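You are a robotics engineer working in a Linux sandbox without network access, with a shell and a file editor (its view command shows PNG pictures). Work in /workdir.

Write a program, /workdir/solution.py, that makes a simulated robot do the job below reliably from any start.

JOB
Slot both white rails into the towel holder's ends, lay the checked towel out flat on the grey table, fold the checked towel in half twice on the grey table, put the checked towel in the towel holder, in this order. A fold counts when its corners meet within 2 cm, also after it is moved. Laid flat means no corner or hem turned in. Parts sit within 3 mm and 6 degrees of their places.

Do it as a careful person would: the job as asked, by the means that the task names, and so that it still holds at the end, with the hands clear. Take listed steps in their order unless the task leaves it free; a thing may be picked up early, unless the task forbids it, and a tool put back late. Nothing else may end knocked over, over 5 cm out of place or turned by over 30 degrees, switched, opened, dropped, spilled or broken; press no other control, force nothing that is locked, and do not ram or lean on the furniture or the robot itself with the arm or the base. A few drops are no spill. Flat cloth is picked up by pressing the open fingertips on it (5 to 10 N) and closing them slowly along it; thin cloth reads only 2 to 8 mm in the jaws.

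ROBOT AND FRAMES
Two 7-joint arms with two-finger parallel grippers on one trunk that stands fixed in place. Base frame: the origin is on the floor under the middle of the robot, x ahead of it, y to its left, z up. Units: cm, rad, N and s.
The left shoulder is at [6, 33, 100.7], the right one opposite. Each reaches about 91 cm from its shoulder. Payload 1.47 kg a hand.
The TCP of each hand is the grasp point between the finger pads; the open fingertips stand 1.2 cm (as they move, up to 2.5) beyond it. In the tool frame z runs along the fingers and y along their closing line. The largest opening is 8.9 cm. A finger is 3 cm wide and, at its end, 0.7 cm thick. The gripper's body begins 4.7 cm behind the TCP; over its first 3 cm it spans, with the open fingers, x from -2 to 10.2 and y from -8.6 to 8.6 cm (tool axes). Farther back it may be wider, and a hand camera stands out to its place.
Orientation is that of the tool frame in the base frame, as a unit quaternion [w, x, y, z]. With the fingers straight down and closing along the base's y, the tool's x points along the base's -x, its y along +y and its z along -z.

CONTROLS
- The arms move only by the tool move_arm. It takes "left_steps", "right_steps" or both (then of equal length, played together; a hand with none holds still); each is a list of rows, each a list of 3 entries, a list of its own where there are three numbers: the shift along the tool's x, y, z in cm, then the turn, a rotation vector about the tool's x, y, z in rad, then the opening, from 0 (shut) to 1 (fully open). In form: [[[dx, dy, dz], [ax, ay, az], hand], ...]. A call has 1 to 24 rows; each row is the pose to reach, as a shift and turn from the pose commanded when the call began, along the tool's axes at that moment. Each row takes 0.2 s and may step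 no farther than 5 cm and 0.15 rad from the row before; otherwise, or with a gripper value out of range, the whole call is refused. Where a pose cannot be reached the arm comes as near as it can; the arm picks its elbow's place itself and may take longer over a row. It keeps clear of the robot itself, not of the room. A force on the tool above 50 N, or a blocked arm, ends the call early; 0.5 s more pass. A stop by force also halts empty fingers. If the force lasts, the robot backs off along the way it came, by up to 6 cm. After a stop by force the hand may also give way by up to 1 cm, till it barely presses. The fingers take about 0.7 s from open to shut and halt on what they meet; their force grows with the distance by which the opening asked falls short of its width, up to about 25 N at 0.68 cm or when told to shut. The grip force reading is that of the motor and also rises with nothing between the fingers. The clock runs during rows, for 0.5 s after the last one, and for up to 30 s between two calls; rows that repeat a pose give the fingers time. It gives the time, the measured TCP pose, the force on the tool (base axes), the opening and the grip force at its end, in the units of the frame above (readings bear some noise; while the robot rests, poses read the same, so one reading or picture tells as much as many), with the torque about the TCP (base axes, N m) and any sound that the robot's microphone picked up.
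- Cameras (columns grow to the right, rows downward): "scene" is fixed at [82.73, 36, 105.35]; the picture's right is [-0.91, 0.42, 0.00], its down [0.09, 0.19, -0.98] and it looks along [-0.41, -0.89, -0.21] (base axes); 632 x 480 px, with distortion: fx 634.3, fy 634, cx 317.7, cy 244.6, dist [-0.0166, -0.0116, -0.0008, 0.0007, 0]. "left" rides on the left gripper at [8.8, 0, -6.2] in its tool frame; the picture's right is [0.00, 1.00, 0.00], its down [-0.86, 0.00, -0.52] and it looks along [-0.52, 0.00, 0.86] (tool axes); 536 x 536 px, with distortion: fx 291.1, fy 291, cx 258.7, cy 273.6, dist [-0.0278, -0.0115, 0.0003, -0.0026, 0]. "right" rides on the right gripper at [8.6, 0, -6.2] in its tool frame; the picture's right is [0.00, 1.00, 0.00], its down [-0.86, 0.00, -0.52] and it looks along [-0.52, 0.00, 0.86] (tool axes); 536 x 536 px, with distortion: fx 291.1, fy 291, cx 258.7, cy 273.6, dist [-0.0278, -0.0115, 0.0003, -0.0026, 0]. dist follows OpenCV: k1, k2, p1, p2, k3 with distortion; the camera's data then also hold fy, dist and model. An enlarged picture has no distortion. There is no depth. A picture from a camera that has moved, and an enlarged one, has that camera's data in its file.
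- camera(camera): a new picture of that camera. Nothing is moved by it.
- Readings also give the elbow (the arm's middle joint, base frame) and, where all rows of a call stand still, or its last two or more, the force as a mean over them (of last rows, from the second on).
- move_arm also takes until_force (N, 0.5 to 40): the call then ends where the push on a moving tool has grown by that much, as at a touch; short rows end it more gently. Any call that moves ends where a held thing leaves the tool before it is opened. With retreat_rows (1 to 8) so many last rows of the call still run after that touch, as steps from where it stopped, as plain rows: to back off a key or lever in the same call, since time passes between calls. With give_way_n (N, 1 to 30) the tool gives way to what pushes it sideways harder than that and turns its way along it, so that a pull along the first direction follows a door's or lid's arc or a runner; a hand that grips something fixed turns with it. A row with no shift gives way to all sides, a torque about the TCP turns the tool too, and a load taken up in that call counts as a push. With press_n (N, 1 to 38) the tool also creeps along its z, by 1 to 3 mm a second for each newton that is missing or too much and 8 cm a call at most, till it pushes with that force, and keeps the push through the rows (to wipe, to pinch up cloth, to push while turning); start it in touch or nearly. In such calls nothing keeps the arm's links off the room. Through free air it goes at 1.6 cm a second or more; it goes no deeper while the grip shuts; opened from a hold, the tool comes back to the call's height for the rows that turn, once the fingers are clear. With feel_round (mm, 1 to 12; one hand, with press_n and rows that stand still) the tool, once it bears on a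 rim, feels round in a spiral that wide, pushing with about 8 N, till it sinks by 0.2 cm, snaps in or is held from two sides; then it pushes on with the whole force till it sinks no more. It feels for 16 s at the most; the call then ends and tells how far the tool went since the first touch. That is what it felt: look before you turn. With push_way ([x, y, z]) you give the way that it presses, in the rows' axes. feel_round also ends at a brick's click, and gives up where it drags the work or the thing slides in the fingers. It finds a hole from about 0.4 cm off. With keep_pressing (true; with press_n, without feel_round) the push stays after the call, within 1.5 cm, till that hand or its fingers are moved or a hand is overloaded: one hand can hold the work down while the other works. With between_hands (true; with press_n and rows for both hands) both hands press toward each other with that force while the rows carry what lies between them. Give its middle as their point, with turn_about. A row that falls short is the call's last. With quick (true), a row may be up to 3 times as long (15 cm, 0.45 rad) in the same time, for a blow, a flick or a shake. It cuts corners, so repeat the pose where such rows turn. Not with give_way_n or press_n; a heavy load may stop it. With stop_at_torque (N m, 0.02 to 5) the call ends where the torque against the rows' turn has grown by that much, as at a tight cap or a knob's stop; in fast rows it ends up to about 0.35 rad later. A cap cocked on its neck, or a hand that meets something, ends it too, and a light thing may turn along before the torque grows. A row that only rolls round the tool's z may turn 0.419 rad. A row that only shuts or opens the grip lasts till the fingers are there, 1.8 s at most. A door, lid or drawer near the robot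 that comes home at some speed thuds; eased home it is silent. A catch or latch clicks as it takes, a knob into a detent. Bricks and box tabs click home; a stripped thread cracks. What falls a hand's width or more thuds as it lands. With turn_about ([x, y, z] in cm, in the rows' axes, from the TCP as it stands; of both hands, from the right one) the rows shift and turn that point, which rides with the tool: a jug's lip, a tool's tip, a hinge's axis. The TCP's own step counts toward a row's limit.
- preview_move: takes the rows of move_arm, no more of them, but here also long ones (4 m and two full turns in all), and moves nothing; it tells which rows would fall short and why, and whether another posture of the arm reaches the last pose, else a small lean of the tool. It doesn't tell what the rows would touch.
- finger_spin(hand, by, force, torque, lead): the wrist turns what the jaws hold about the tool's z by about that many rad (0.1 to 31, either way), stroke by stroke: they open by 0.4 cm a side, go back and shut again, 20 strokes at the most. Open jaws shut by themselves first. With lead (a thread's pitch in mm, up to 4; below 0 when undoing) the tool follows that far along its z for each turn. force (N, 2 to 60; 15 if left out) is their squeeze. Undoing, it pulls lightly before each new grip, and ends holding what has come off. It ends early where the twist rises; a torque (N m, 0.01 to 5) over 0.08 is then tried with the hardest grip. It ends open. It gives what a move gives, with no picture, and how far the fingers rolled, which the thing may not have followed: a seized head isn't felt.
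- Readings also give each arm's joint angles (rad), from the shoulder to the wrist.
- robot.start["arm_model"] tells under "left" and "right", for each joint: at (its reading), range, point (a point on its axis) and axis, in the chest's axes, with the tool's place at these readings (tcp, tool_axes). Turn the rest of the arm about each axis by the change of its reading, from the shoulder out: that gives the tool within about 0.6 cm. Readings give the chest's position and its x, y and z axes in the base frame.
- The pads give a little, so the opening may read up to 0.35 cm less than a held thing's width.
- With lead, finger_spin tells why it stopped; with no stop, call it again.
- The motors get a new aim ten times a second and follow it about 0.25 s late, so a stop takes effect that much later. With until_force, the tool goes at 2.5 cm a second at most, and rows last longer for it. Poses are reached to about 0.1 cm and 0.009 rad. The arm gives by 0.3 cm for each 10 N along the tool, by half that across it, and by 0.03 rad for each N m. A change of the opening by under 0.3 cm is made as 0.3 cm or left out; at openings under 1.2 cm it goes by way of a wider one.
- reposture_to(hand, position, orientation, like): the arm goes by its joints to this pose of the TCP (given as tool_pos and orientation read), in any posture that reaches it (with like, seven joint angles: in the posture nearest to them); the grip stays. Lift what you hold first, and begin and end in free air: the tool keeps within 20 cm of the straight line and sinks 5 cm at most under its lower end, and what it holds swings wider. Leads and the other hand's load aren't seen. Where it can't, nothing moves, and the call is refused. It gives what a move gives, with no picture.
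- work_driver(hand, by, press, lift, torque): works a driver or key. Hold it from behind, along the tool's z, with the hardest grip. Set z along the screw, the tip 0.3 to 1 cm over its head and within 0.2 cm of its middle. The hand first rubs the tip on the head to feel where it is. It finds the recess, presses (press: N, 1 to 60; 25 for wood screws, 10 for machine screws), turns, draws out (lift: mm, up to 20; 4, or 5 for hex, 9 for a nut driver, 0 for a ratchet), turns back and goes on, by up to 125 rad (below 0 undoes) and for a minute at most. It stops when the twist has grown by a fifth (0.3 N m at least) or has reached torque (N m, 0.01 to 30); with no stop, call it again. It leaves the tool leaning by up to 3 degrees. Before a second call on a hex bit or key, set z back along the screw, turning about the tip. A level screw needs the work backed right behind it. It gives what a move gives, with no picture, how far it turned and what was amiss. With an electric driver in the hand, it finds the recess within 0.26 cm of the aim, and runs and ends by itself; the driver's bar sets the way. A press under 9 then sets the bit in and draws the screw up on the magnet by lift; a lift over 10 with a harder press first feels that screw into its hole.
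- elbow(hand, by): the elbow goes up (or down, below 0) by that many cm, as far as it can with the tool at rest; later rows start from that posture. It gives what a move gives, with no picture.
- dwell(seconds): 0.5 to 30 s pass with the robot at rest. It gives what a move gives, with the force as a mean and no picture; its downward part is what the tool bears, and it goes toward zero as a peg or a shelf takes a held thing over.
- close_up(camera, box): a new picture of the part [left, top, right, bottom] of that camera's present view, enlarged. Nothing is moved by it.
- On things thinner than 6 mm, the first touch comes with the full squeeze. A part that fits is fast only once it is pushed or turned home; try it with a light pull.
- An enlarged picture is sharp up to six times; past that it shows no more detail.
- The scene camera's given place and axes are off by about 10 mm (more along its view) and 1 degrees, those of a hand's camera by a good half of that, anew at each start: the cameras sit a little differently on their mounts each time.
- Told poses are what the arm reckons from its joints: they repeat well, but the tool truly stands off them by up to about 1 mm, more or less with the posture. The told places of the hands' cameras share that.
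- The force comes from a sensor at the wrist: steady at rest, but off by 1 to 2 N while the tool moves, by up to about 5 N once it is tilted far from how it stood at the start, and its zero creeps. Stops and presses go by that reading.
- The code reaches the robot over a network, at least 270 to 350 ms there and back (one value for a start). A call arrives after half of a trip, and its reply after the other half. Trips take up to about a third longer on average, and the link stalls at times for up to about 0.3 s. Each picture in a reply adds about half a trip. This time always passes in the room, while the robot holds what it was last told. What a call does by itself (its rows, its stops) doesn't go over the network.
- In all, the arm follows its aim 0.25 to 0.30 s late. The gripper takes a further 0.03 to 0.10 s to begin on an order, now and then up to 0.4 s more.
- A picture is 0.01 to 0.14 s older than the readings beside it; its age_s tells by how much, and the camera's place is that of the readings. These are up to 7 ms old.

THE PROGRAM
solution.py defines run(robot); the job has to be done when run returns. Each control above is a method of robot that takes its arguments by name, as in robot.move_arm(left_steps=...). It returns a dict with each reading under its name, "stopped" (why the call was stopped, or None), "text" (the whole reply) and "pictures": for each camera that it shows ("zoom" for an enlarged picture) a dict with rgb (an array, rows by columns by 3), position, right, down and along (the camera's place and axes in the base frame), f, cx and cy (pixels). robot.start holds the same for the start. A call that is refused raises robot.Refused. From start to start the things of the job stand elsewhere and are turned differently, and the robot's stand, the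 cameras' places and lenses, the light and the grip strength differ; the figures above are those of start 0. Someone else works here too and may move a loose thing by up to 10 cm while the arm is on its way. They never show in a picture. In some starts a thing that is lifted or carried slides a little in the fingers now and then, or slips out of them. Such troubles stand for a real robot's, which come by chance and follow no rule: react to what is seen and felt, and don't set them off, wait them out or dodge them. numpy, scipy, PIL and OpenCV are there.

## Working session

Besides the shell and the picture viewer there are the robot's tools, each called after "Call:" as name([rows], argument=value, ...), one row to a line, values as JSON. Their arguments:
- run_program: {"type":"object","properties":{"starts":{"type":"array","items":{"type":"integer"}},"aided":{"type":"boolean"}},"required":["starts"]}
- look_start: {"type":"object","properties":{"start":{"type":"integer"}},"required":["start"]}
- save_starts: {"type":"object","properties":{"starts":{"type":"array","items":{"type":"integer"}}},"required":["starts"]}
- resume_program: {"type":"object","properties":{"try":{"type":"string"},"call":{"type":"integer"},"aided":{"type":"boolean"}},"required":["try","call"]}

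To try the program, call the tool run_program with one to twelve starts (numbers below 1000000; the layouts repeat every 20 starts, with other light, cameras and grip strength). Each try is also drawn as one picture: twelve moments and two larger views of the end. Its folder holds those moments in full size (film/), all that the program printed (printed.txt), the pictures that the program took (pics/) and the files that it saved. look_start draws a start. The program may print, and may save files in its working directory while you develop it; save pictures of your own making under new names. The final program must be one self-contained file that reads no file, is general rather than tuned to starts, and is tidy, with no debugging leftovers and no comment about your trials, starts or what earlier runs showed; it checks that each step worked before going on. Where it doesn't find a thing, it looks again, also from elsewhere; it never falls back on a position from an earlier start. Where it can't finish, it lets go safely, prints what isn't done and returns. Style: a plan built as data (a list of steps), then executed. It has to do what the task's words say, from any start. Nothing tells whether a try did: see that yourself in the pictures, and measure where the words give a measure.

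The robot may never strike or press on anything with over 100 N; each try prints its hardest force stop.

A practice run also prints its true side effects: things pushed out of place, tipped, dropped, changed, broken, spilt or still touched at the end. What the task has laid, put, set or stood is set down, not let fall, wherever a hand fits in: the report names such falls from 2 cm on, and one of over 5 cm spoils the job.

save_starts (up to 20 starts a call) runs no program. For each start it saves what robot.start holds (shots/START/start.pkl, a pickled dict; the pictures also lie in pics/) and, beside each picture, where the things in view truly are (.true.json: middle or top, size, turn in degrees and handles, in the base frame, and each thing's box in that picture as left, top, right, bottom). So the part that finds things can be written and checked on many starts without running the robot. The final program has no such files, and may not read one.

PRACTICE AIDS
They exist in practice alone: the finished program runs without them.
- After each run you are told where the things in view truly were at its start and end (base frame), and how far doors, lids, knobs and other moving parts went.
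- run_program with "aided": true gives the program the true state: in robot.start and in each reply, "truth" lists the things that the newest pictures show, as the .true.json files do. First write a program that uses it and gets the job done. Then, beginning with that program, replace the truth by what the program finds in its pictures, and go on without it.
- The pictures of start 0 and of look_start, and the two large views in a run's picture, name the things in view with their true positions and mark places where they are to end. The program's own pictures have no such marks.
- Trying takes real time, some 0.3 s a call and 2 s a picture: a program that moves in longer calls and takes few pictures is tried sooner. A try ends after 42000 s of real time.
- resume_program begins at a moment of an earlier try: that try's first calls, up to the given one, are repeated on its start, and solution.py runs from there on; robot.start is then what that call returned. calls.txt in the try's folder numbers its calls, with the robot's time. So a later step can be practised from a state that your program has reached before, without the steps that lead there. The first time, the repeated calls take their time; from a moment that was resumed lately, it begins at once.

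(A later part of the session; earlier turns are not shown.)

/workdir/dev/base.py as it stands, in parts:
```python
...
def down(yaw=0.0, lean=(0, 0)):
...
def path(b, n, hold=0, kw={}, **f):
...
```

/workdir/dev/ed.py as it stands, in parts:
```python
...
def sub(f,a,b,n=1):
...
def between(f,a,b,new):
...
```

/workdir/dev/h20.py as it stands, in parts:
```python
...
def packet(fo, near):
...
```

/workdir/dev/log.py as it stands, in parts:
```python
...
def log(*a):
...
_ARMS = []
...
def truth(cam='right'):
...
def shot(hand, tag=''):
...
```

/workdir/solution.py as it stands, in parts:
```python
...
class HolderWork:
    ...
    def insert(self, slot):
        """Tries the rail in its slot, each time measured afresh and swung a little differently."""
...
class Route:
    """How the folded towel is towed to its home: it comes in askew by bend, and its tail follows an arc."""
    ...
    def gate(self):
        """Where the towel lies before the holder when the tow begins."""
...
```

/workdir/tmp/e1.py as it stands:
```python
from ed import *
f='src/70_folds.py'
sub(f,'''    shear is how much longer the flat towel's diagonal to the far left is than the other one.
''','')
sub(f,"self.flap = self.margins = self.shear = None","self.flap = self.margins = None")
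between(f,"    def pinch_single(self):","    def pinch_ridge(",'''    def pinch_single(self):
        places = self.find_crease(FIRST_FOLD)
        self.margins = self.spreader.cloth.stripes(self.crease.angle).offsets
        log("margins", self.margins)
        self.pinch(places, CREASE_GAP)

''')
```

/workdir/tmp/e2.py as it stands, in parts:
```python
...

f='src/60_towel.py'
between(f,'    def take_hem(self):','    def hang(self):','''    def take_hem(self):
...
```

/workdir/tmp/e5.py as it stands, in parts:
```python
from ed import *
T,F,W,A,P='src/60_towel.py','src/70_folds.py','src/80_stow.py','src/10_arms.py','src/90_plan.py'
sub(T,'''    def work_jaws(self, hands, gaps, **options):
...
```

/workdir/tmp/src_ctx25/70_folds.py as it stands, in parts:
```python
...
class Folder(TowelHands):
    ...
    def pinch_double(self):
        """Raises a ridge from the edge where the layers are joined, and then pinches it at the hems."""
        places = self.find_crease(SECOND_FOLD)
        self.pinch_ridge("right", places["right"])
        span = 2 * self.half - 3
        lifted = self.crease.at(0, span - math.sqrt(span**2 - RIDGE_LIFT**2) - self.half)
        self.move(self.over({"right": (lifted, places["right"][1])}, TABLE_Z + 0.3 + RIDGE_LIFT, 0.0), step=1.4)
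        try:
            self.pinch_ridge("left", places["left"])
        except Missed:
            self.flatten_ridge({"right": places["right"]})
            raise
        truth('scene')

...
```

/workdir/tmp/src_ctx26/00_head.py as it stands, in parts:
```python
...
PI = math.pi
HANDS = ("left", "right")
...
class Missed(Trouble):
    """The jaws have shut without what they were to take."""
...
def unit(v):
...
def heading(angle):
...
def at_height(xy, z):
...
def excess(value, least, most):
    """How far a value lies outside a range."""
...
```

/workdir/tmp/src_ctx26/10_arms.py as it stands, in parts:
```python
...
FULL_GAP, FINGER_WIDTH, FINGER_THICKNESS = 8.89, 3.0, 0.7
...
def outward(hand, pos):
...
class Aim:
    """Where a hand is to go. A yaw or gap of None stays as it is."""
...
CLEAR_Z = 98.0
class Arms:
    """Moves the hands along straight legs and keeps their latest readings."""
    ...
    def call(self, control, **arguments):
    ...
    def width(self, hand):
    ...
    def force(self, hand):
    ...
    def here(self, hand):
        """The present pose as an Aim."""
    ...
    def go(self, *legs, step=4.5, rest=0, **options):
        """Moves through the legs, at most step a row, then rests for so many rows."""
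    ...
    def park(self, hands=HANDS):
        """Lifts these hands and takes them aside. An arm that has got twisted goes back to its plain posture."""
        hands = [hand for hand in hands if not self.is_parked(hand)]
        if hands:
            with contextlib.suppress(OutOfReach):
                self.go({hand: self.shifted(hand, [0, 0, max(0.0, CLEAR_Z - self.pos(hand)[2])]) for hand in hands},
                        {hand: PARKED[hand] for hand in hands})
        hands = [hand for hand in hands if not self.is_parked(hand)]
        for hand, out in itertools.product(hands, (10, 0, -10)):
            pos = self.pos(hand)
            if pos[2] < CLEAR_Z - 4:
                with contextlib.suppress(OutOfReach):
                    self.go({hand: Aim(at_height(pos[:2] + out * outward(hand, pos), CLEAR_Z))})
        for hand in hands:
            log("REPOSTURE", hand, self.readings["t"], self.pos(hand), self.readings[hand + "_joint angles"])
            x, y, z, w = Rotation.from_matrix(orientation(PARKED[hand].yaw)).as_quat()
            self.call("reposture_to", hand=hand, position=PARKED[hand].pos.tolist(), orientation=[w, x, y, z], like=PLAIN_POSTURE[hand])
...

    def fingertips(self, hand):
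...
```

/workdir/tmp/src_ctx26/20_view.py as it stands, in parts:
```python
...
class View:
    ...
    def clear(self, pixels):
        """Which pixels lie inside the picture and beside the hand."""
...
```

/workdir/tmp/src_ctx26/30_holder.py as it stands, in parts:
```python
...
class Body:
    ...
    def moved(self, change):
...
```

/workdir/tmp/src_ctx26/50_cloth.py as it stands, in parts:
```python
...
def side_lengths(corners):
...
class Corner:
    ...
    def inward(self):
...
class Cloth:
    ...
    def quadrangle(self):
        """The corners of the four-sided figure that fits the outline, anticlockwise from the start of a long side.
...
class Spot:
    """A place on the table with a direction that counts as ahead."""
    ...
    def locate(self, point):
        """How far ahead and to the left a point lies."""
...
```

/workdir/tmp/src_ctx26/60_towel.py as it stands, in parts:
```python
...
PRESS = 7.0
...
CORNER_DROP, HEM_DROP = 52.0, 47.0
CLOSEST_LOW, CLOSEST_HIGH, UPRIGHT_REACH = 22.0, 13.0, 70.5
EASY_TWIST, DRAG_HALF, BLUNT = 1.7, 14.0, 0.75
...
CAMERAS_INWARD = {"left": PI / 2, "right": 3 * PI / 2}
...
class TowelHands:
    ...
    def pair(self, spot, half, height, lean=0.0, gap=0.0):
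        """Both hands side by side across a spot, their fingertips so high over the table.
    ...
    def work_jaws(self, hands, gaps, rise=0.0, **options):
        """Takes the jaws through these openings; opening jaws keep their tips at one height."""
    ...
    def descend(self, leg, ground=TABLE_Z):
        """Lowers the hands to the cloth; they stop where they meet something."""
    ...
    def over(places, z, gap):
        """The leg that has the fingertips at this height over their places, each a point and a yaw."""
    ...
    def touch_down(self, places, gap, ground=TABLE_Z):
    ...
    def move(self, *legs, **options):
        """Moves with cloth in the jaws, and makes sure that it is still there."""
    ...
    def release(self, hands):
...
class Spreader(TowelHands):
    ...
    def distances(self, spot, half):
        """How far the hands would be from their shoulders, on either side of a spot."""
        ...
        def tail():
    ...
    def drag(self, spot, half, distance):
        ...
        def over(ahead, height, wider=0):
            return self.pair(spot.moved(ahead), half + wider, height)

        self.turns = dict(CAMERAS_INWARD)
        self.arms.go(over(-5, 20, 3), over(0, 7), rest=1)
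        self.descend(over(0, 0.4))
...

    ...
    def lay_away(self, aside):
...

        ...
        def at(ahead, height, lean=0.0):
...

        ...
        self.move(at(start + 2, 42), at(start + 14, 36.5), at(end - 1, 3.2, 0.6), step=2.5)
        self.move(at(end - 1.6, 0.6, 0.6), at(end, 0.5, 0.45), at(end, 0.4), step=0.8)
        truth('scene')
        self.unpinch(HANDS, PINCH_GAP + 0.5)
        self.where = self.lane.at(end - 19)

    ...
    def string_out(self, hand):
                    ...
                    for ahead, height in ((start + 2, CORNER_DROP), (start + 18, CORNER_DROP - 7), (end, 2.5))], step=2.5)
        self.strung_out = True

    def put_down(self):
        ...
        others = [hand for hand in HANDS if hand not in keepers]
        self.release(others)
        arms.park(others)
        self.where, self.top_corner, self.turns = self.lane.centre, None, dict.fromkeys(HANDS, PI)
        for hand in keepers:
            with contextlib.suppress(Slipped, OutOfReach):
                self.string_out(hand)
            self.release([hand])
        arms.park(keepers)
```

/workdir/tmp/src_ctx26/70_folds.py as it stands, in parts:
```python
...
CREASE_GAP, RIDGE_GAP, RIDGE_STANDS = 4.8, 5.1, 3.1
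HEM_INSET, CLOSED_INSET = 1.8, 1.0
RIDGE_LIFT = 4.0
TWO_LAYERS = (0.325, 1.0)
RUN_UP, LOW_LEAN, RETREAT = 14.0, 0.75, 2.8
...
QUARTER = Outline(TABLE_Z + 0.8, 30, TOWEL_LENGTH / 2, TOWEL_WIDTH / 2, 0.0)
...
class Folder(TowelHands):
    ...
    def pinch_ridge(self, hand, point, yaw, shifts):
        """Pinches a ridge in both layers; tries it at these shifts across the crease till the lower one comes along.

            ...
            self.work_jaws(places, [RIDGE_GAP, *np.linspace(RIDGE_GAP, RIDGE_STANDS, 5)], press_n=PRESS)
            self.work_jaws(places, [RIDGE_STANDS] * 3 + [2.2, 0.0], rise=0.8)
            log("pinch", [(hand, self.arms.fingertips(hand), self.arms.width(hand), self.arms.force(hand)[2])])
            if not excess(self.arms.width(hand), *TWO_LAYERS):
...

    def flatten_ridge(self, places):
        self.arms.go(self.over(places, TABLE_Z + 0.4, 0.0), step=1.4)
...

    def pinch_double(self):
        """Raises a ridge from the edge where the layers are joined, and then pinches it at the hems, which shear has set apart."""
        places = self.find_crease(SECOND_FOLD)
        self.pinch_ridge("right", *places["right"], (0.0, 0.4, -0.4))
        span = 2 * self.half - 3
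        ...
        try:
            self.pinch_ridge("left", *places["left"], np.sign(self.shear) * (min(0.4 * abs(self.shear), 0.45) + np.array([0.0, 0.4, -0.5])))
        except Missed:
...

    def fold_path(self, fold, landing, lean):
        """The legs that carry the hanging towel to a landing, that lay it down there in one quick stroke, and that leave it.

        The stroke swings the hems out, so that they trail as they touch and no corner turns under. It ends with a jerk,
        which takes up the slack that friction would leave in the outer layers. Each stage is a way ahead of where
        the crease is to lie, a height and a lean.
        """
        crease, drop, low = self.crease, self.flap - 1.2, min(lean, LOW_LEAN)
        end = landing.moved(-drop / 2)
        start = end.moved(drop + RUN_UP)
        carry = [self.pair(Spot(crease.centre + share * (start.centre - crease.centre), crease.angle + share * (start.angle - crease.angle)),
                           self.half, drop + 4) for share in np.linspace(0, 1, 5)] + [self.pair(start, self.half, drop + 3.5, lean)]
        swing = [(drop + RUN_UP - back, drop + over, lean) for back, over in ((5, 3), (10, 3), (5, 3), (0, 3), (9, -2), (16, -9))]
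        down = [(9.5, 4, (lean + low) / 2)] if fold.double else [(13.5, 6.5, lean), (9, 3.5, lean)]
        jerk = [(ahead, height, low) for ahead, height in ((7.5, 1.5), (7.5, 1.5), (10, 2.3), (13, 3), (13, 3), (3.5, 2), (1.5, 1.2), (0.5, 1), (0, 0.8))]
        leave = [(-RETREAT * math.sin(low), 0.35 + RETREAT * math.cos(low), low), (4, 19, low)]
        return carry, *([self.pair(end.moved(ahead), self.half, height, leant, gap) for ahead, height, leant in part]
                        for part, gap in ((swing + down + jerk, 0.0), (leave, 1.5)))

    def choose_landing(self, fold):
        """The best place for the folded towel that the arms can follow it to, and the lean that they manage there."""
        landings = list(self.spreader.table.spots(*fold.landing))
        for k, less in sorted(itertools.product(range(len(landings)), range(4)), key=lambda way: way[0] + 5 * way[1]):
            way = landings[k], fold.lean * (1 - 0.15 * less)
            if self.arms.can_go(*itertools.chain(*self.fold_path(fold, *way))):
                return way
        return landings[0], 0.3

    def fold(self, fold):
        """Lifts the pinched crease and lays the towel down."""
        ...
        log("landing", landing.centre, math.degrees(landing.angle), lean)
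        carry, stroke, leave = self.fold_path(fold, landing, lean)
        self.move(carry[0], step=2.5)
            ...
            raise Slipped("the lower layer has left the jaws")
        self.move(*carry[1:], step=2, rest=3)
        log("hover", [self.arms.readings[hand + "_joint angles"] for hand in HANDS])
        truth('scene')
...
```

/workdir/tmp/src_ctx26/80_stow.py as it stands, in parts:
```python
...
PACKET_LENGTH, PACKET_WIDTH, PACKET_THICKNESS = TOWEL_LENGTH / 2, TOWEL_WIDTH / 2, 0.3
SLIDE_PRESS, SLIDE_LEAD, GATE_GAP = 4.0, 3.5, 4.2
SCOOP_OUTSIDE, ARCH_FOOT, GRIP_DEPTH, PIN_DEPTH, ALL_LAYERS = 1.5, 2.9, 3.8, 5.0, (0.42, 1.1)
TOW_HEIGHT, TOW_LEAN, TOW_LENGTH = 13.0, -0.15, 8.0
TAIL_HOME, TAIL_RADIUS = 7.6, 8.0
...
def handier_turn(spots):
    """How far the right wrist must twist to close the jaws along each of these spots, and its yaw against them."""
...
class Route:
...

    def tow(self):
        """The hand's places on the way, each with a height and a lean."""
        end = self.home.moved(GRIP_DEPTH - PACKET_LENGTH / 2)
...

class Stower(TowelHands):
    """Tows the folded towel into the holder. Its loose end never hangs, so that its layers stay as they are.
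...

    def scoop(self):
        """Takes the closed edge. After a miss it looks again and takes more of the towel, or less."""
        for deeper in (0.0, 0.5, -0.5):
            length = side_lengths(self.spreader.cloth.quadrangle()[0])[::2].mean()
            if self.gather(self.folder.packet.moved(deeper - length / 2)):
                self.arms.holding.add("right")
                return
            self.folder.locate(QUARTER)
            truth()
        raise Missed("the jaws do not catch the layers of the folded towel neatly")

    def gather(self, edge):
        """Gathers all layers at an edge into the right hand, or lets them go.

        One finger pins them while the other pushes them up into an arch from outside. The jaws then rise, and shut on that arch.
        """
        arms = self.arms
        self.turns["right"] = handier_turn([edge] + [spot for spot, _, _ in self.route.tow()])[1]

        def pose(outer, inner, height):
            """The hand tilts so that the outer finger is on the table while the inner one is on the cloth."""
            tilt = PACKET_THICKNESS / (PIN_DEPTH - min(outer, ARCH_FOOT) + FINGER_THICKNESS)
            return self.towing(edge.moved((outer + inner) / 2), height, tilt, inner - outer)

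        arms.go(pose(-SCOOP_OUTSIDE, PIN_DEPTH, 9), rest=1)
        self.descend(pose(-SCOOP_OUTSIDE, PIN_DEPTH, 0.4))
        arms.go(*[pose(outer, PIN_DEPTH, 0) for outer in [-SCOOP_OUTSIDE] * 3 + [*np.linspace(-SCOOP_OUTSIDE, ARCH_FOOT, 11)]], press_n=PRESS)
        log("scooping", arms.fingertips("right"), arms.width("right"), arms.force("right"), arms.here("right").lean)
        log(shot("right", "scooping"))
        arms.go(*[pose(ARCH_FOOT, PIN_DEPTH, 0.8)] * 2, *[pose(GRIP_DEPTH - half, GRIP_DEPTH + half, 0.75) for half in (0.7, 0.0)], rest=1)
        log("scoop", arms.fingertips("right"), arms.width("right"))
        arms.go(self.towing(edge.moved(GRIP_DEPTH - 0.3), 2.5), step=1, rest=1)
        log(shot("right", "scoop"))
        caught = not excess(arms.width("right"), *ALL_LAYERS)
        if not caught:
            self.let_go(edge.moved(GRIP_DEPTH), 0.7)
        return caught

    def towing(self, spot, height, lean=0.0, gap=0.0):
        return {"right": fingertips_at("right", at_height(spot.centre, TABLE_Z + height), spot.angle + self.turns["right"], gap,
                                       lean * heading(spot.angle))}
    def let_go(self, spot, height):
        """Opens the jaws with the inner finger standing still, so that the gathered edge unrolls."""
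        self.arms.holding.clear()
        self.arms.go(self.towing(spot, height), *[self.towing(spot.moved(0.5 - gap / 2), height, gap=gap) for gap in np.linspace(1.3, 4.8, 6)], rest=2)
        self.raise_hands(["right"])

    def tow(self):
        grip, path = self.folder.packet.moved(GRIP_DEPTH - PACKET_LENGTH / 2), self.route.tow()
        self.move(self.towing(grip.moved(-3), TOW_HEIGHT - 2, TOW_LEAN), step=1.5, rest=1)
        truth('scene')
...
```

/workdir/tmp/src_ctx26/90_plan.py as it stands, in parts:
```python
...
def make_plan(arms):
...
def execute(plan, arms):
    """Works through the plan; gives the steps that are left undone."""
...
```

```bash
cd /workdir; cat >> tmp/e1.py <<'EOF'
sub(f,'''            self.work_jaws(places, [RIDGE_STANDS] * 3 + [2.2, 0.0], rise=0.8)
''','''            self.arms.call("dwell", seconds=0.5)
            self.work_jaws(places, [RIDGE_STANDS] * 3 + [2.2, 0.0], rise=0.8)
''')
between(f,"    def pinch_ridge(","    def flatten_ridge(",'''    def pinch_ridge(self, hand, point, yaw):
        """Pinches a ridge in both layers. If the lower one does not come along, or too much does, it tries a little beside.

        The fingers press only till the ridge stands, since they would pin the lower layer down.
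        """
        shifts = list(RIDGE_SHIFTS[hand])
        while shifts:
            places = {hand: (point + shifts.pop(0) * heading(self.crease.angle), yaw)}
            self.touch_down(places, RIDGE_GAP)
            self.work_jaws(places, [RIDGE_GAP, *np.linspace(RIDGE_GAP, RIDGE_STANDS, 5)], press_n=PRESS)
            self.arms.call("dwell", seconds=0.5)
            self.work_jaws(places, [RIDGE_STANDS] * 3 + [2.2, 0.0], rise=0.8)
            log("pinch", [(hand, self.arms.fingertips(hand), self.arms.width(hand), self.arms.force(hand)[2])])
            if not excess(self.arms.width(hand), *TWO_LAYERS):
                self.arms.holding.add(hand)
                return
            if self.arms.width(hand) > TWO_LAYERS[1]:
                shifts.reverse()
            self.flatten_ridge(places)
        raise Missed("the jaws do not catch the lower layer")

''')
sub(f,'''and then pinches it at the hems, which shear has set apart."""''','''and then pinches it at the hems."""''')
sub(f,'''*places["right"], (0.0, 0.4, -0.4))''','''*places["right"])''')
sub(f,'''*places["left"], np.sign(self.shear) * (min(0.4 * abs(self.shear), 0.45) + np.array([0.0, 0.4, -0.5])))''','''*places["left"])''')
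sub(f,'''RIDGE_LIFT = 4.0
''','''RIDGE_SHIFTS = {"left": (-0.2, -0.6, 0.2), "right": (0.2, 0.55, -0.2)}
RIDGE_LIFT = 4.0
''')
between(f,"    def fold_path(","    def choose_landing(",'''    def fold_path(self, fold, landing, lean):
        """The legs that carry the hanging towel to a landing, that lay it down there in one quick stroke, and that leave it.

        The first fold's stroke swings the hems out, so that they trail as they touch and no corner turns under. Each stroke
        ends with a jerk, which takes up the slack that friction would leave in the outer layers. A stage is a way ahead
        of where the crease is to lie, a height and a lean.
        """
        crease, drop, low = self.crease, self.flap - 1.2, min(lean, LOW_LEAN)
        end = landing.moved(-drop / 2)
        start = end.moved(drop + RUN_UP)

        def legs(stages, gap=0.0):
            return [self.pair(end.moved(ahead), self.half, height, leant, gap) for ahead, height, leant in stages]

        def hanging(*stages):
            return [(drop + RUN_UP - back, drop + over, lean) for back, over in stages]

        carry = [self.pair(Spot(crease.centre + share * (start.centre - crease.centre), crease.angle + share * (start.angle - crease.angle)),
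                           self.half, drop + 4) for share in np.linspace(0, 1, 5)]
        if fold.double:
            ready, stroke = hanging((0, 4), (1, 1.2)), hanging((12, -5)) + [(9.5, 4, (lean + low) / 2)]
        else:
            ready, stroke = hanging((0, 3.5)), hanging((5, 3), (10, 3), (5, 3), (0, 3), (9, -2), (16, -9)) + [(13.5, 6.5, lean), (9, 3.5, lean)]
        jerk = [(ahead, height, low) for ahead, height in ((7.5, 1.5), (7.5, 1.5), (10, 2.3), (13, 3), (13, 3), (3.5, 2), (1.5, 1.2), (0.5, 1), (0, 0.8))]
        leave = [(-RETREAT * math.sin(low), 0.35 + RETREAT * math.cos(low), low), (4, 19, low)]
        return carry, legs(ready), legs(stroke + jerk), legs(leave, 1.5)

''')
sub(f,"carry, stroke, leave = self.fold_path","carry, ready, stroke, leave = self.fold_path")
sub(f,'''        self.move(*carry[1:], step=2, rest=3)
''','''        self.move(*carry[1:], ready[0], step=2, rest=3)
        self.move(ready[-1], step=2)
''')
sub(f,"to a landing, that lay it down there in one quick stroke, and that leave it.","to a landing, poise it, lay it down in one quick stroke, and leave it.")
f='src/80_stow.py'
sub(f,"1.5, 2.9, 3.8, 5.0, (0.42, 1.1)","1.5, 2.6, 3.45, 4.65, (0.42, 1.1)")
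sub(f,"TOW_HEIGHT, TOW_LEAN, TOW_LENGTH = 13.0, -0.15, 8.0","TOW_LOW, TOW_HIGH, TOW_LEAN = 9.0, 12.2, -0.15")
between(f,"    def tow(self):\n        \"\"\"The hand's","class Stower",'''    def lead(self, share):
        """How far the hand is ahead of the tail, and how high.

        It keeps low while the towel crosses the rim askew, lest the layers fan out; then it rises, lest the tail tips over inward.
        """
        askew = np.clip((abs(share * self.bend) - 0.15) / 0.45, 0, 1)
        return 9 + 3 * askew, TOW_HIGH + askew * (TOW_LOW - TOW_HIGH)

    def tow(self):
        """The hand's places on the way, each with a height and a lean."""
        end = self.home.moved(GRIP_DEPTH - PACKET_LENGTH / 2)
        swing = [(self.tail(share).moved(-self.lead(share)[0]), self.lead(share)[1], TOW_LEAN) for share in np.linspace(1, 0, 6)]
        return [(swing[0][0].moved(9), *swing[0][1:]), *swing, (end.moved(1.6), 6.5, TOW_LEAN), (end.moved(0.1), 3.0, 0.0), (end.moved(-0.2), 1.7, 0.0)]


''')
between(f,"    def scoop(self):","    def towing(",'''    def scoop(self):
        """Takes the closed edge. After a miss it lets go, looks again and takes more of the towel, or less."""
        shifts = [0.0, 0.45, -0.45]
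        while shifts:
            edge = self.folder.packet.moved(shifts.pop(0) - side_lengths(self.spreader.cloth.quadrangle()[0])[::2].mean() / 2)
            self.gather(edge)
            if not excess(self.arms.width("right"), *ALL_LAYERS):
                self.arms.holding.add("right")
                return
            if self.arms.width("right") > ALL_LAYERS[1]:
                shifts.reverse()
            self.let_go(edge.moved(GRIP_DEPTH), 0.7)
            self.folder.locate(QUARTER)
            truth()
        raise Missed("the jaws do not catch the layers of the folded towel neatly")

    def gather(self, edge):
        """Gathers all layers at an edge into the right hand.

        One finger pins them while the other pushes them up into an arch from outside. The jaws then rise, and shut on that arch.
        """
        arms = self.arms
        self.turns["right"] = handier_turn([edge] + [spot for spot, _, _ in self.route.tow()])[1]

        def pose(outer, inner, height):
            """The hand tilts so that the outer finger is on the table while the inner one is on the cloth."""
            tilt = PACKET_THICKNESS / (PIN_DEPTH - min(outer, ARCH_FOOT) + FINGER_THICKNESS)
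            return self.towing(edge.moved((outer + inner) / 2), height, tilt, inner - outer)

        arms.go(pose(-SCOOP_OUTSIDE, PIN_DEPTH, 9), rest=1)
        self.descend(pose(-SCOOP_OUTSIDE, PIN_DEPTH, 0.4))
        arms.go(*[pose(outer, PIN_DEPTH, 0) for outer in [-SCOOP_OUTSIDE] * 3 + [*np.linspace(-SCOOP_OUTSIDE, ARCH_FOOT, 11)]], press_n=PRESS)
        log("scooping", arms.fingertips("right"), arms.width("right"), arms.force("right"), arms.here("right").lean)
        arms.call("dwell", seconds=0.5)
        arms.go(*[pose(ARCH_FOOT, PIN_DEPTH, 0.8)] * 2, *[pose(GRIP_DEPTH - half, GRIP_DEPTH + half, 0.75) for half in (0.7, 0.0)], rest=1)
        log("scoop", arms.fingertips("right"), arms.width("right"))
        arms.go(self.towing(edge.moved(GRIP_DEPTH - 0.3), 2.5), step=1, rest=1)
        log(shot("right", "scoop"))

''')
sub(f,"grip.moved(-3), TOW_HEIGHT - 2, TOW_LEAN","grip.moved(-3), TOW_LOW, TOW_LEAN")
f='src/60_towel.py'
sub(f,'''        self.move(at(end - 1.6, 0.6, 0.6), at(end, 0.5, 0.45), at(end, 0.4), step=0.8)
        truth('scene')
''','''        self.arms.holding.clear()
        self.arms.go(at(end - 1.6, 0.6, 0.6), at(end, 0.5, 0.45), at(end, 0.4), step=0.8)
''')
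sub(f,'''        self.release(others)
        arms.park(others)
        self.where, self.top_corner, self.turns = self.lane.centre, None, dict.fromkeys(HANDS, PI)
''','''        self.where, self.top_corner, self.turns = self.lane.centre, None, dict.fromkeys(HANDS, PI)
        with contextlib.suppress(OutOfReach):
            self.release(others)
        arms.park(others)
''')
EOF
PYTHONPATH=dev python3 tmp/e1.py; grep -n "TROUBLE\|REPOST\|SHORT" runs/102_start326/log.txt | cut -c1-400; grep -n "TROUBLE" -B4 runs/102_start333/log.txt | cut -c1-300 | tail -30
```

```text
77:TROUBLE Slipped('the towel has left the jaws')
81:REPOSTURE right 375.5 [ 21.16 -66.04 108.28] [-2.66, 1.07, 2.25, 2.01, -0.79, 1.87, -0.35]
109:TROUBLE Trouble('no corner lies next to the held one')
110:REPOSTURE right 497.4 [ 20.98 -65.84 108.13] [0.12, -0.75, -0.85, 2.07, -0.54, 1.62, -0.6]
138:SHORT 607.0 4 7 0.48 ['right hand out of reach, approached as far as the arm can: row 6 (row 6: the arm would meet the other arm; short by 4.4 cm and 0.087 rad)'] [[0.45, 0.57, 0.26, 1.52, -0.16, 1.02, 1.9]]
139:SHORT 608.0 0 2 5.11 ['right hand out of reach, approached as far as the arm can: row 1 (row 1: the arm would meet the other arm; short by 4.6 cm and 0.105 rad)'] [[0.45, 0.57, 0.26, 1.52, -0.16, 1.02, 1.9]]
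140:SHORT 609.1 0 1 2.5 ['right hand out of reach, approached as far as the arm can: row 1 (row 1: the arm would meet the other arm; short by 2.5 cm and 0.0 rad)'] [[0.45, 0.57, 0.26, 1.52, -0.16, 1.02, 1.9]]
141:TROUBLE OutOfReach('right hand out of reach, approached as far as the arm can: row 1 (row 1: the arm would meet the other arm; short by 2.5 cm and 0.0 rad)')
142:SHORT 611.1 0 1 2.5 ['right hand out of reach, approached as far as the arm can: row 1 (row 1: the arm would meet the other arm; short by 2.5 cm and 0.0 rad)'] [[0.45, 0.57, 0.26, 1.52, -0.16, 1.02, 1.9]]
144:SHORT 612.5 1 19 2.02 ['left hand out of reach, approached as far as the arm can: row 2 (row 2: the arm would meet the other arm; short by 1.2 cm and 0.0 rad)'] [[-2.21, -0.75, 2.13, 1.32, 0.61, 1.41, -2.3]]
145:REPOSTURE left 612.5 [65.12 15.93 96.25] [-2.21, -0.75, 2.13, 1.32, 0.61, 1.41, -2.3]
146:TROUBLE Trouble('reposture_to was refused: it found no way there; nothing moved')
147:SHORT 616.2 0 20 0.4 ['right hand out of reach, approached as far as the arm can: row 2 (row 2: the arm would meet the other arm; short by 2.6 cm and 0.0 rad)'] [[0.47, 0.55, 0.26, 1.37, -0.14, 1.22, 1.88]]
148:REPOSTURE right 621.8 [ 21.29 -65.52 110.29] [0.08, -0.7, -0.8, 2.01, -0.5, 1.65, -0.63]
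88-   TRUTH [[19.8, -14.6, 0.6], [22.8, 17.5, 0.1], [-24.2, 13.1, 0.1], [-18.3, -16.0, 0.5]] [ 54.45 -26.1 ] 0.88 77.6 pairs [38.2 47.2 32.2 29.7 52.1 53. ]
89-flat? [46.56 31.75 39.03 33.58] 1.59 [1.51, 0.77, 1.03, 0.1] [ 76.34  -7.3   30.08 -12.47  35.33 -43.78  74.25 -40.82]
90-far hem [ 75.7  -23.87] -0.08 28.43 [-0.25, -0.27, -0.59, -0.56, -0.07, -0.09, -0.09]
91-smooth 8.17 0.92
92:TROUBLE Trouble('move_arm was refused: row 18 steps farther than a row can; nothing moved')
--
214-flat? [46.41 33.9  43.96 32.11] 2.82 [0.2, 0.29, 0.55, 0.87] [ 75.55 -13.74  30.2   -3.87  22.52 -36.88  65.85 -44.35]
215-turn over
216-hem? [ 69.57 -42.92] 0.39 0.68 13.65 35.7
217-hem? [ 76.59 -14.16] 0.41 1.1 28.2 34.15
218:TROUBLE Trouble("the towel's far hem does not lie open")
```

```bash
cd /workdir; sed -n 120,150p runs/102_start326/log.txt | cut -c1-260; ls runs/102_start326/ runs/102_start326/film | head -70; tail -25 runs/102_start326/calls.txt | cut -c1-200
```

```text
  moved 549.6 [['left', array([ 56.47,  13.12, 101.97]), 0.31]]
   TRUTH [[-1.6, -1.9, 0.7], [-15.6, -21.2, 2.1], [9.5, 11.6, 0.4], [7.5, 11.7, 26.5]] [49.95  3.15] 0.31 103.6 pairs [30.6 41.3 23.9 26.2 17.5 47. ]
tail [ 33.53 -18.15] 0.98 38.64
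grip right 2.14 [ 32.57 -14.26] 3.8 4.06
pinch [['right', array([ 32.73, -14.09,  74.1 ]), 0.23, 14.3, array([0.  , 0.01])]]
STEP take it by a hem 566.0
  moved 569.3 [['left', array([ 46.67,   5.27, 106.03]), 0.31], ['right', array([ 43.62, -17.15, 105.73]), 0.23]]
  moved 577.0 [['left', array([ 48.74,  19.81, 105.99]), 0.31], ['right', array([ 41.45, -31.58, 105.99]), 0.23]]
taut 51.9 [ 0.3 -0.2 -0.7] [ 0.6  1.1 -0.3]
  moved 579.1 [['left', array([ 58.68,  18.88, 110.9 ]), 0.31], ['right', array([ 51.59, -31.53, 110.98]), 0.23]]
   TRUTH [[-4.9, -12.2, 13.8], [-2.6, -27.2, 34.6], [3.2, 11.8, 13.1], [4.2, 27.6, 35.5]] [55.08 -6.75] 0.2 112.6 pairs [46.3 45.  25.7 27.4 25.4 55.3]
  moved 589.1 [['left', array([ 34.86,  22.18, 106.92]), 0.31], ['right', array([ 27.8 , -28.05, 107.02]), 0.23]]
   TRUTH [[-3.6, -12.5, 9.8], [-3.1, -27.0, 30.7], [2.7, 12.0, 9.0], [3.9, 27.4, 31.4]] [31.88 -3.45] 0.19 108.6 pairs [46.  45.1 25.5 27.2 25.3 55. ]
  moved 593.8 [['left', array([66.73, 17.82, 85.15]), 0.31], ['right', array([ 59.62, -32.65,  85.17]), 0.23]]
  moved 596.0 [['left', array([65.17, 15.51, 86.95]), 0.31], ['right', array([ 62.24, -19.45,  75.94]), 0.23]]
   TRUTH [[-10.9, -13.6, 0.9], [6.2, -19.4, 3.4], [-4.2, 11.4, 1.0], [8.9, 21.7, 11.5]] [57.1  -4.27] 0.45 88.6 pairs [41.8 32.6 18.2 19.7 25.9 42. ]
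flaps [[array([ 4., 14.]), 0.45], [array([  0.5, -12.1]), 0.46]]
grip right 2.67 [57.17  7.57] 2.08 3.14
SHORT 607.0 4 7 0.48 ['right hand out of reach, approached as far as the arm can: row 6 (row 6: the arm would meet the other arm; short by 4.4 cm and 0.087 rad)'] [[0.45, 0.57, 0.26, 1.52, -0.16, 1.02, 1.9]]
SHORT 608.0 0 2 5.11 ['right hand out of reach, approached as far as the arm can: row 1 (row 1: the arm would meet the other arm; short by 4.6 cm and 0.105 rad)'] [[0.45, 0.57, 0.26, 1.52, -0.16, 1.02, 1.9]]
SHORT 609.1 0 1 2.5 ['right hand out of reach, approached as far as the arm can: row 1 (row 1: the arm would meet the other arm; short by 2.5 cm and 0.0 rad)'] [[0.45, 0.57, 0.26, 1.52, -0.16, 1.02, 1.9]]
TROUBLE OutOfReach('right hand out of reach, approached as far as the arm can: row 1 (row 1: the arm would meet the other arm; short by 2.5 cm and 0.0 rad)')
SHORT 611.1 0 1 2.5 ['right hand out of reach, approached as far as the arm can: row 1 (row 1: the arm would meet the other arm; short by 2.5 cm and 0.0 rad)'] [[0.45, 0.57, 0.26, 1.52, -0.16, 1.02, 1.9]]
STEP take the towel by a corner 611.1
SHORT 612.5 1 19 2.02 ['left hand out of reach, approached as far as the arm can: row 2 (row 2: the arm would meet the other arm; short by 1.2 cm and 0.0 rad)'] [[-2.21, -0.75, 2.13, 1.32, 0.61, 1.41, -2.3]]
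REPOSTURE left 612.5 [65.12 15.93 96.25] [-2.21, -0.75, 2.13, 1.32, 0.61, 1.41, -2.3]
TROUBLE Trouble('reposture_to was refused: it found no way there; nothing moved')
SHORT 616.2 0 20 0.4 ['right hand out of reach, approached as far as the arm can: row 2 (row 2: the arm would meet the other arm; short by 2.6 cm and 0.0 rad)'] [[0.47, 0.55, 0.26, 1.37, -0.14, 1.22, 1.88]]
REPOSTURE right 621.8 [ 21.29 -65.52 110.29] [0.08, -0.7, -0.8, 2.01, -0.5, 1.65, -0.63]
   -> 623.3 [ 21.07 -65.95 107.98] [-0.27, -0.53, -0.66, 2.09, -0.32, 1.49, -0.83]
  moved 628.5 [['left', array([ 36.69, -14.35, 131.78]), 0.0]]
runs/102_start326/:
calls.txt
dump_01_examine.pkl
dump_02_examine.pkl
dump_03_cloth.pkl
dump_04_cloth.pkl
dump_05_cloth.pkl
dump_06_cloth.pkl
dump_07_cloth.pkl
dump_08_cloth.pkl
dump_09_cloth.pkl
dump_10_cloth.pkl
dump_11_cloth.pkl
dump_12_cloth.pkl
dump_13_cloth.pkl
dump_14_cloth.pkl
film
film.png
log.txt
pics
printed.txt
solution.py
state_0000.0.pkl
state_0006.6.pkl
state_0028.6.pkl
state_0034.5.pkl
state_0078.4.pkl
state_0120.4.pkl
state_0128.2.pkl
state_0158.5.pkl
state_0200.4.pkl
state_0258.4.pkl
state_0283.6.pkl
state_0380.4.pkl
state_0407.5.pkl
state_0445.6.pkl
state_0499.7.pkl
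state_0529.1.pkl
state_0566.0.pkl
state_0611.1.pkl

runs/102_start326/film:
00_0s.png
01_25s.png
02_53s.png
03_96s.png
04_126s.png
05_169s.png
06_215s.png
07_266s.png
08_331s.png
09_460s.png
10_559s.png
11_635s.png
199 583.4 s move_arm
200 585.2 s dwell
201 589.1 s move_arm
202 589.4 s camera
203 593.8 s move_arm
204 596.0 s move_arm
205 597.5 s move_arm
206 599.7 s move_arm
207 604.4 s move_arm
208 604.7 s camera
209 607.0 s move_arm
210 608.0 s move_arm
211 609.1 s move_arm
212 610.1 s move_arm
213 611.1 s move_arm
214 612.5 s move_arm
215 613.9 s move_arm
216 614.9 s move_arm
217 616.2 s move_arm
218 621.8 s move_arm
219 623.3 s reposture_to
220 628.5 s move_arm
221 630.0 s move_arm
222 631.0 s move_arm
223 634.7 s move_arm
```

```bash
cd /workdir; cat > tmp/e2.py <<'EOF'
from ed import *
f='src/10_arms.py'
sub(f,'''        for hand, out in itertools.product(hands, (10, 0, -10)):
            pos = self.pos(hand)
            if pos[2] < CLEAR_Z - 4:
                with contextlib.suppress(OutOfReach):
                    self.go({hand: Aim(at_height(pos[:2] + out * outward(hand, pos), CLEAR_Z))})
''','''        for hand, (out, away) in itertools.product(hands, ((10, 0), (0, 0), (-10, 0), (0, 16))):
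            pos, other = self.pos(hand), self.pos(HANDS[hand == "left"])
            if pos[2] < CLEAR_Z - 4:
                with contextlib.suppress(OutOfReach):
                    self.go({hand: Aim(at_height(pos[:2] + out * outward(hand, pos) + away * unit(pos[:2] - other[:2]), CLEAR_Z))})
''')
f='src/60_towel.py'
sub(f,"CLOSEST_LOW, CLOSEST_HIGH, UPRIGHT_REACH = 22.0, 13.0, 70.5","CLOSEST_LOW, CLOSEST_HIGH, UPRIGHT_REACH, LEANING_REACH = 22.0, 13.0, 70.5, 85.0")
sub(f,'''        self.turns = dict(CAMERAS_INWARD)
        self.arms.go(over(-5, 20, 3)''','''        if max(self.distances(spot.moved(max(distance, 0)), half)) > LEANING_REACH:
            raise Missed("the towel cannot be drawn so far")
        self.turns = dict(CAMERAS_INWARD)
        self.arms.go(over(-5, 20, 3)''')
sub(f,"self.where, self.top_corner, self.turns = self.lane.centre, None, dict.fromkeys(HANDS, PI)","self.where, self.top_corner, self.turns = self.lane.centre, None, dict.fromkeys(HANDS, PI)")
sub(f,"        self.strung_out = True\n","        self.strung_out, self.hems = True, None\n")
EOF
PYTHONPATH=dev python3 tmp/e2.py; cat > dev/h31.py <<'EOF'
_begin = begin
def begin(step):
    t = _ARMS[0].readings['t']
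    if t > CAP and ('a corner' in step.name or 'rail' in step.name): raise SystemError('time')
    if t > CAP + 250 and 'flat' in step.name: raise SystemError('time')
    _begin(step)
CAP = 800
def run(robot):
    arms = Arms(robot)
    plan = make_plan(arms)
    try:
        print([s.name for s in execute(plan, arms)])
    except SystemError: print('time cap')
EOF
bash dev/build.sh dev/h31.py; python3 dev/undef.py; cd dev; python3 mock.py $(cat all.txt) 2>&1 | tail -25 | cut -c1-220
```

```text
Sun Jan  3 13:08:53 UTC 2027
undefined set()
unused {'restore', 'peek'}
unknown attrs set()
059_start211 lane [ 58.   -19.48] 4 edge 29.0
   lies at [0. 0.]  near corners [81, 40, 30, 76]  L1 [ 52.   -12.48] 36  L2 [ 55.   -13.48] 0
   route -2 1.3 [ 77.1  -31.39] cost 5.2 room 4.0
057_start192 lane [57.    3.47] 0 edge 29.0
   lies at [0. 0.]  near corners [75, 31, 34, 77]  L1 [50.    3.47] 28  L2 [59.    2.47] -4
   route 11 0.85 [73.73 -6.95] cost 2.2 room 3.905124837953327
059_start213 lane [ 45.   -23.31] -4 edge 19.0
   lies at [0. 0.]  near corners [68, 33, 16, 62]  L1 [ 46.   -22.31] 0   fold2 23 ['left twist 2.5']
  L2 [ 58.   -24.31] 4
   route 81 0.0 [ 52.39 -27.75] cost 0.0 room 4.0
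059_start214 lane [54.    3.38] 0 edge 24.0
   lies at [0. 0.]  near corners [72, 28, 32, 74]  L1 [47.    7.38] 32  L2 [59.    2.38] -4
   route 71 0.0 [59.42 -7.49] cost 0.0 room 3.5355339059327378
057_start195 lane [53.   -9.62] 0 edge 24.0
   lies at [0. 0.]  near corners [75, 35, 25, 71]  L1 [ 51.   -11.62] 36  L2 [56.   -4.62] -8
   route 16 0.95 [ 76.89 -21.57] cost 3.0 room 4.0
056_start177 lane [48.   -7.36] 0 edge 19.0
   lies at [0. 0.]  near corners [69, 30, 21, 66]  L1 [54.   -3.36] 24  L2 [56.   -8.36] 0
   route 0 1.15 [ 76.13 -15.6 ] cost 4.2 room 4.031128874149275
053_start158 lane [54.   -8.82] 4 edge 24.0
   lies at [0. 0.]  near corners [74, 36, 27, 73]  L1 [51.   -7.82] 40  L2 [55.   -3.82] -8
   route 31 0.1 [ 78.57 -30.09] cost 0.1 room 3.0
057_start199 lane [54.    1.57] 0 edge 24.0
   lies at [0. 0.]  near corners [73, 29, 31, 73]  L1 [54.   -4.43] 52  L2 [56.   -3.43] -8
   route 140 -0.75 [35.13 -4.33] cost 1.7 room 2.0
```

```bash
cd /workdir
cd /tmp; python3 - <<'EOF'
import sys; sys.path.insert(0,'/workdir')
from solution import *
for b in (0,0.4,1.0):
    r=Route(Spot(np.zeros(2),0.),b)
    print(b,[(np.round(s.centre,1).tolist(),round(s.angle,2),round(float(h),1)) for s,h,l in r.tow()], r.gate().moved(GRIP_DEPTH-PACKET_LENGTH/2-3).centre)
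EOF
```

```text
0 [([7.6, 0.0], 0.0, 12.2), ([-1.4, 0.0], 0.0, 12.2), ([-1.4, 0.0], 0.0, 12.2), ([-1.4, 0.0], 0.0, 12.2), ([-1.4, 0.0], 0.0, 12.2), ([-1.4, 0.0], 0.0, 12.2), ([-1.4, 0.0], 0.0, 12.2), ([-6.8, 0.0], 0.0, 6.5), ([-8.3, 0.0], 0.0, 3.0), ([-8.6, 0.0], 0.0, 1.7)] [21.65  0.  ]
0.4 [([9.2, -0.0], 0.4, 10.4), ([0.9, -3.5], 0.4, 10.4), ([0.5, -2.8], 0.32, 11.0), ([0.2, -2.1], 0.24, 11.6), ([-0.1, -1.3], 0.16, 12.1), ([-0.7, -0.7], 0.08, 12.2), ([-1.4, 0.0], 0.0, 12.2), ([-6.8, 0.0], 0.0, 6.5), ([-8.3, 0.0], 0.0, 3.0), ([-8.6, 0.0], 0.0, 1.7)] [24.23  6.34]
1.0 [([12.7, 1.2], 1.0, 9.0), ([7.8, -6.4], 1.0, 9.0), ([5.0, -6.2], 0.8, 9.0), ([2.2, -5.4], 0.6, 9.0), ([0.9, -3.5], 0.4, 10.4), ([0.0, -1.7], 0.2, 11.8), ([-1.4, 0.0], 0.0, 12.2), ([-6.8, 0.0], 0.0, 6.5), ([-8.3, 0.0], 0.0, 3.0), ([-8.6, 0.0], 0.0, 1.7)] [21.18 14.34]
```

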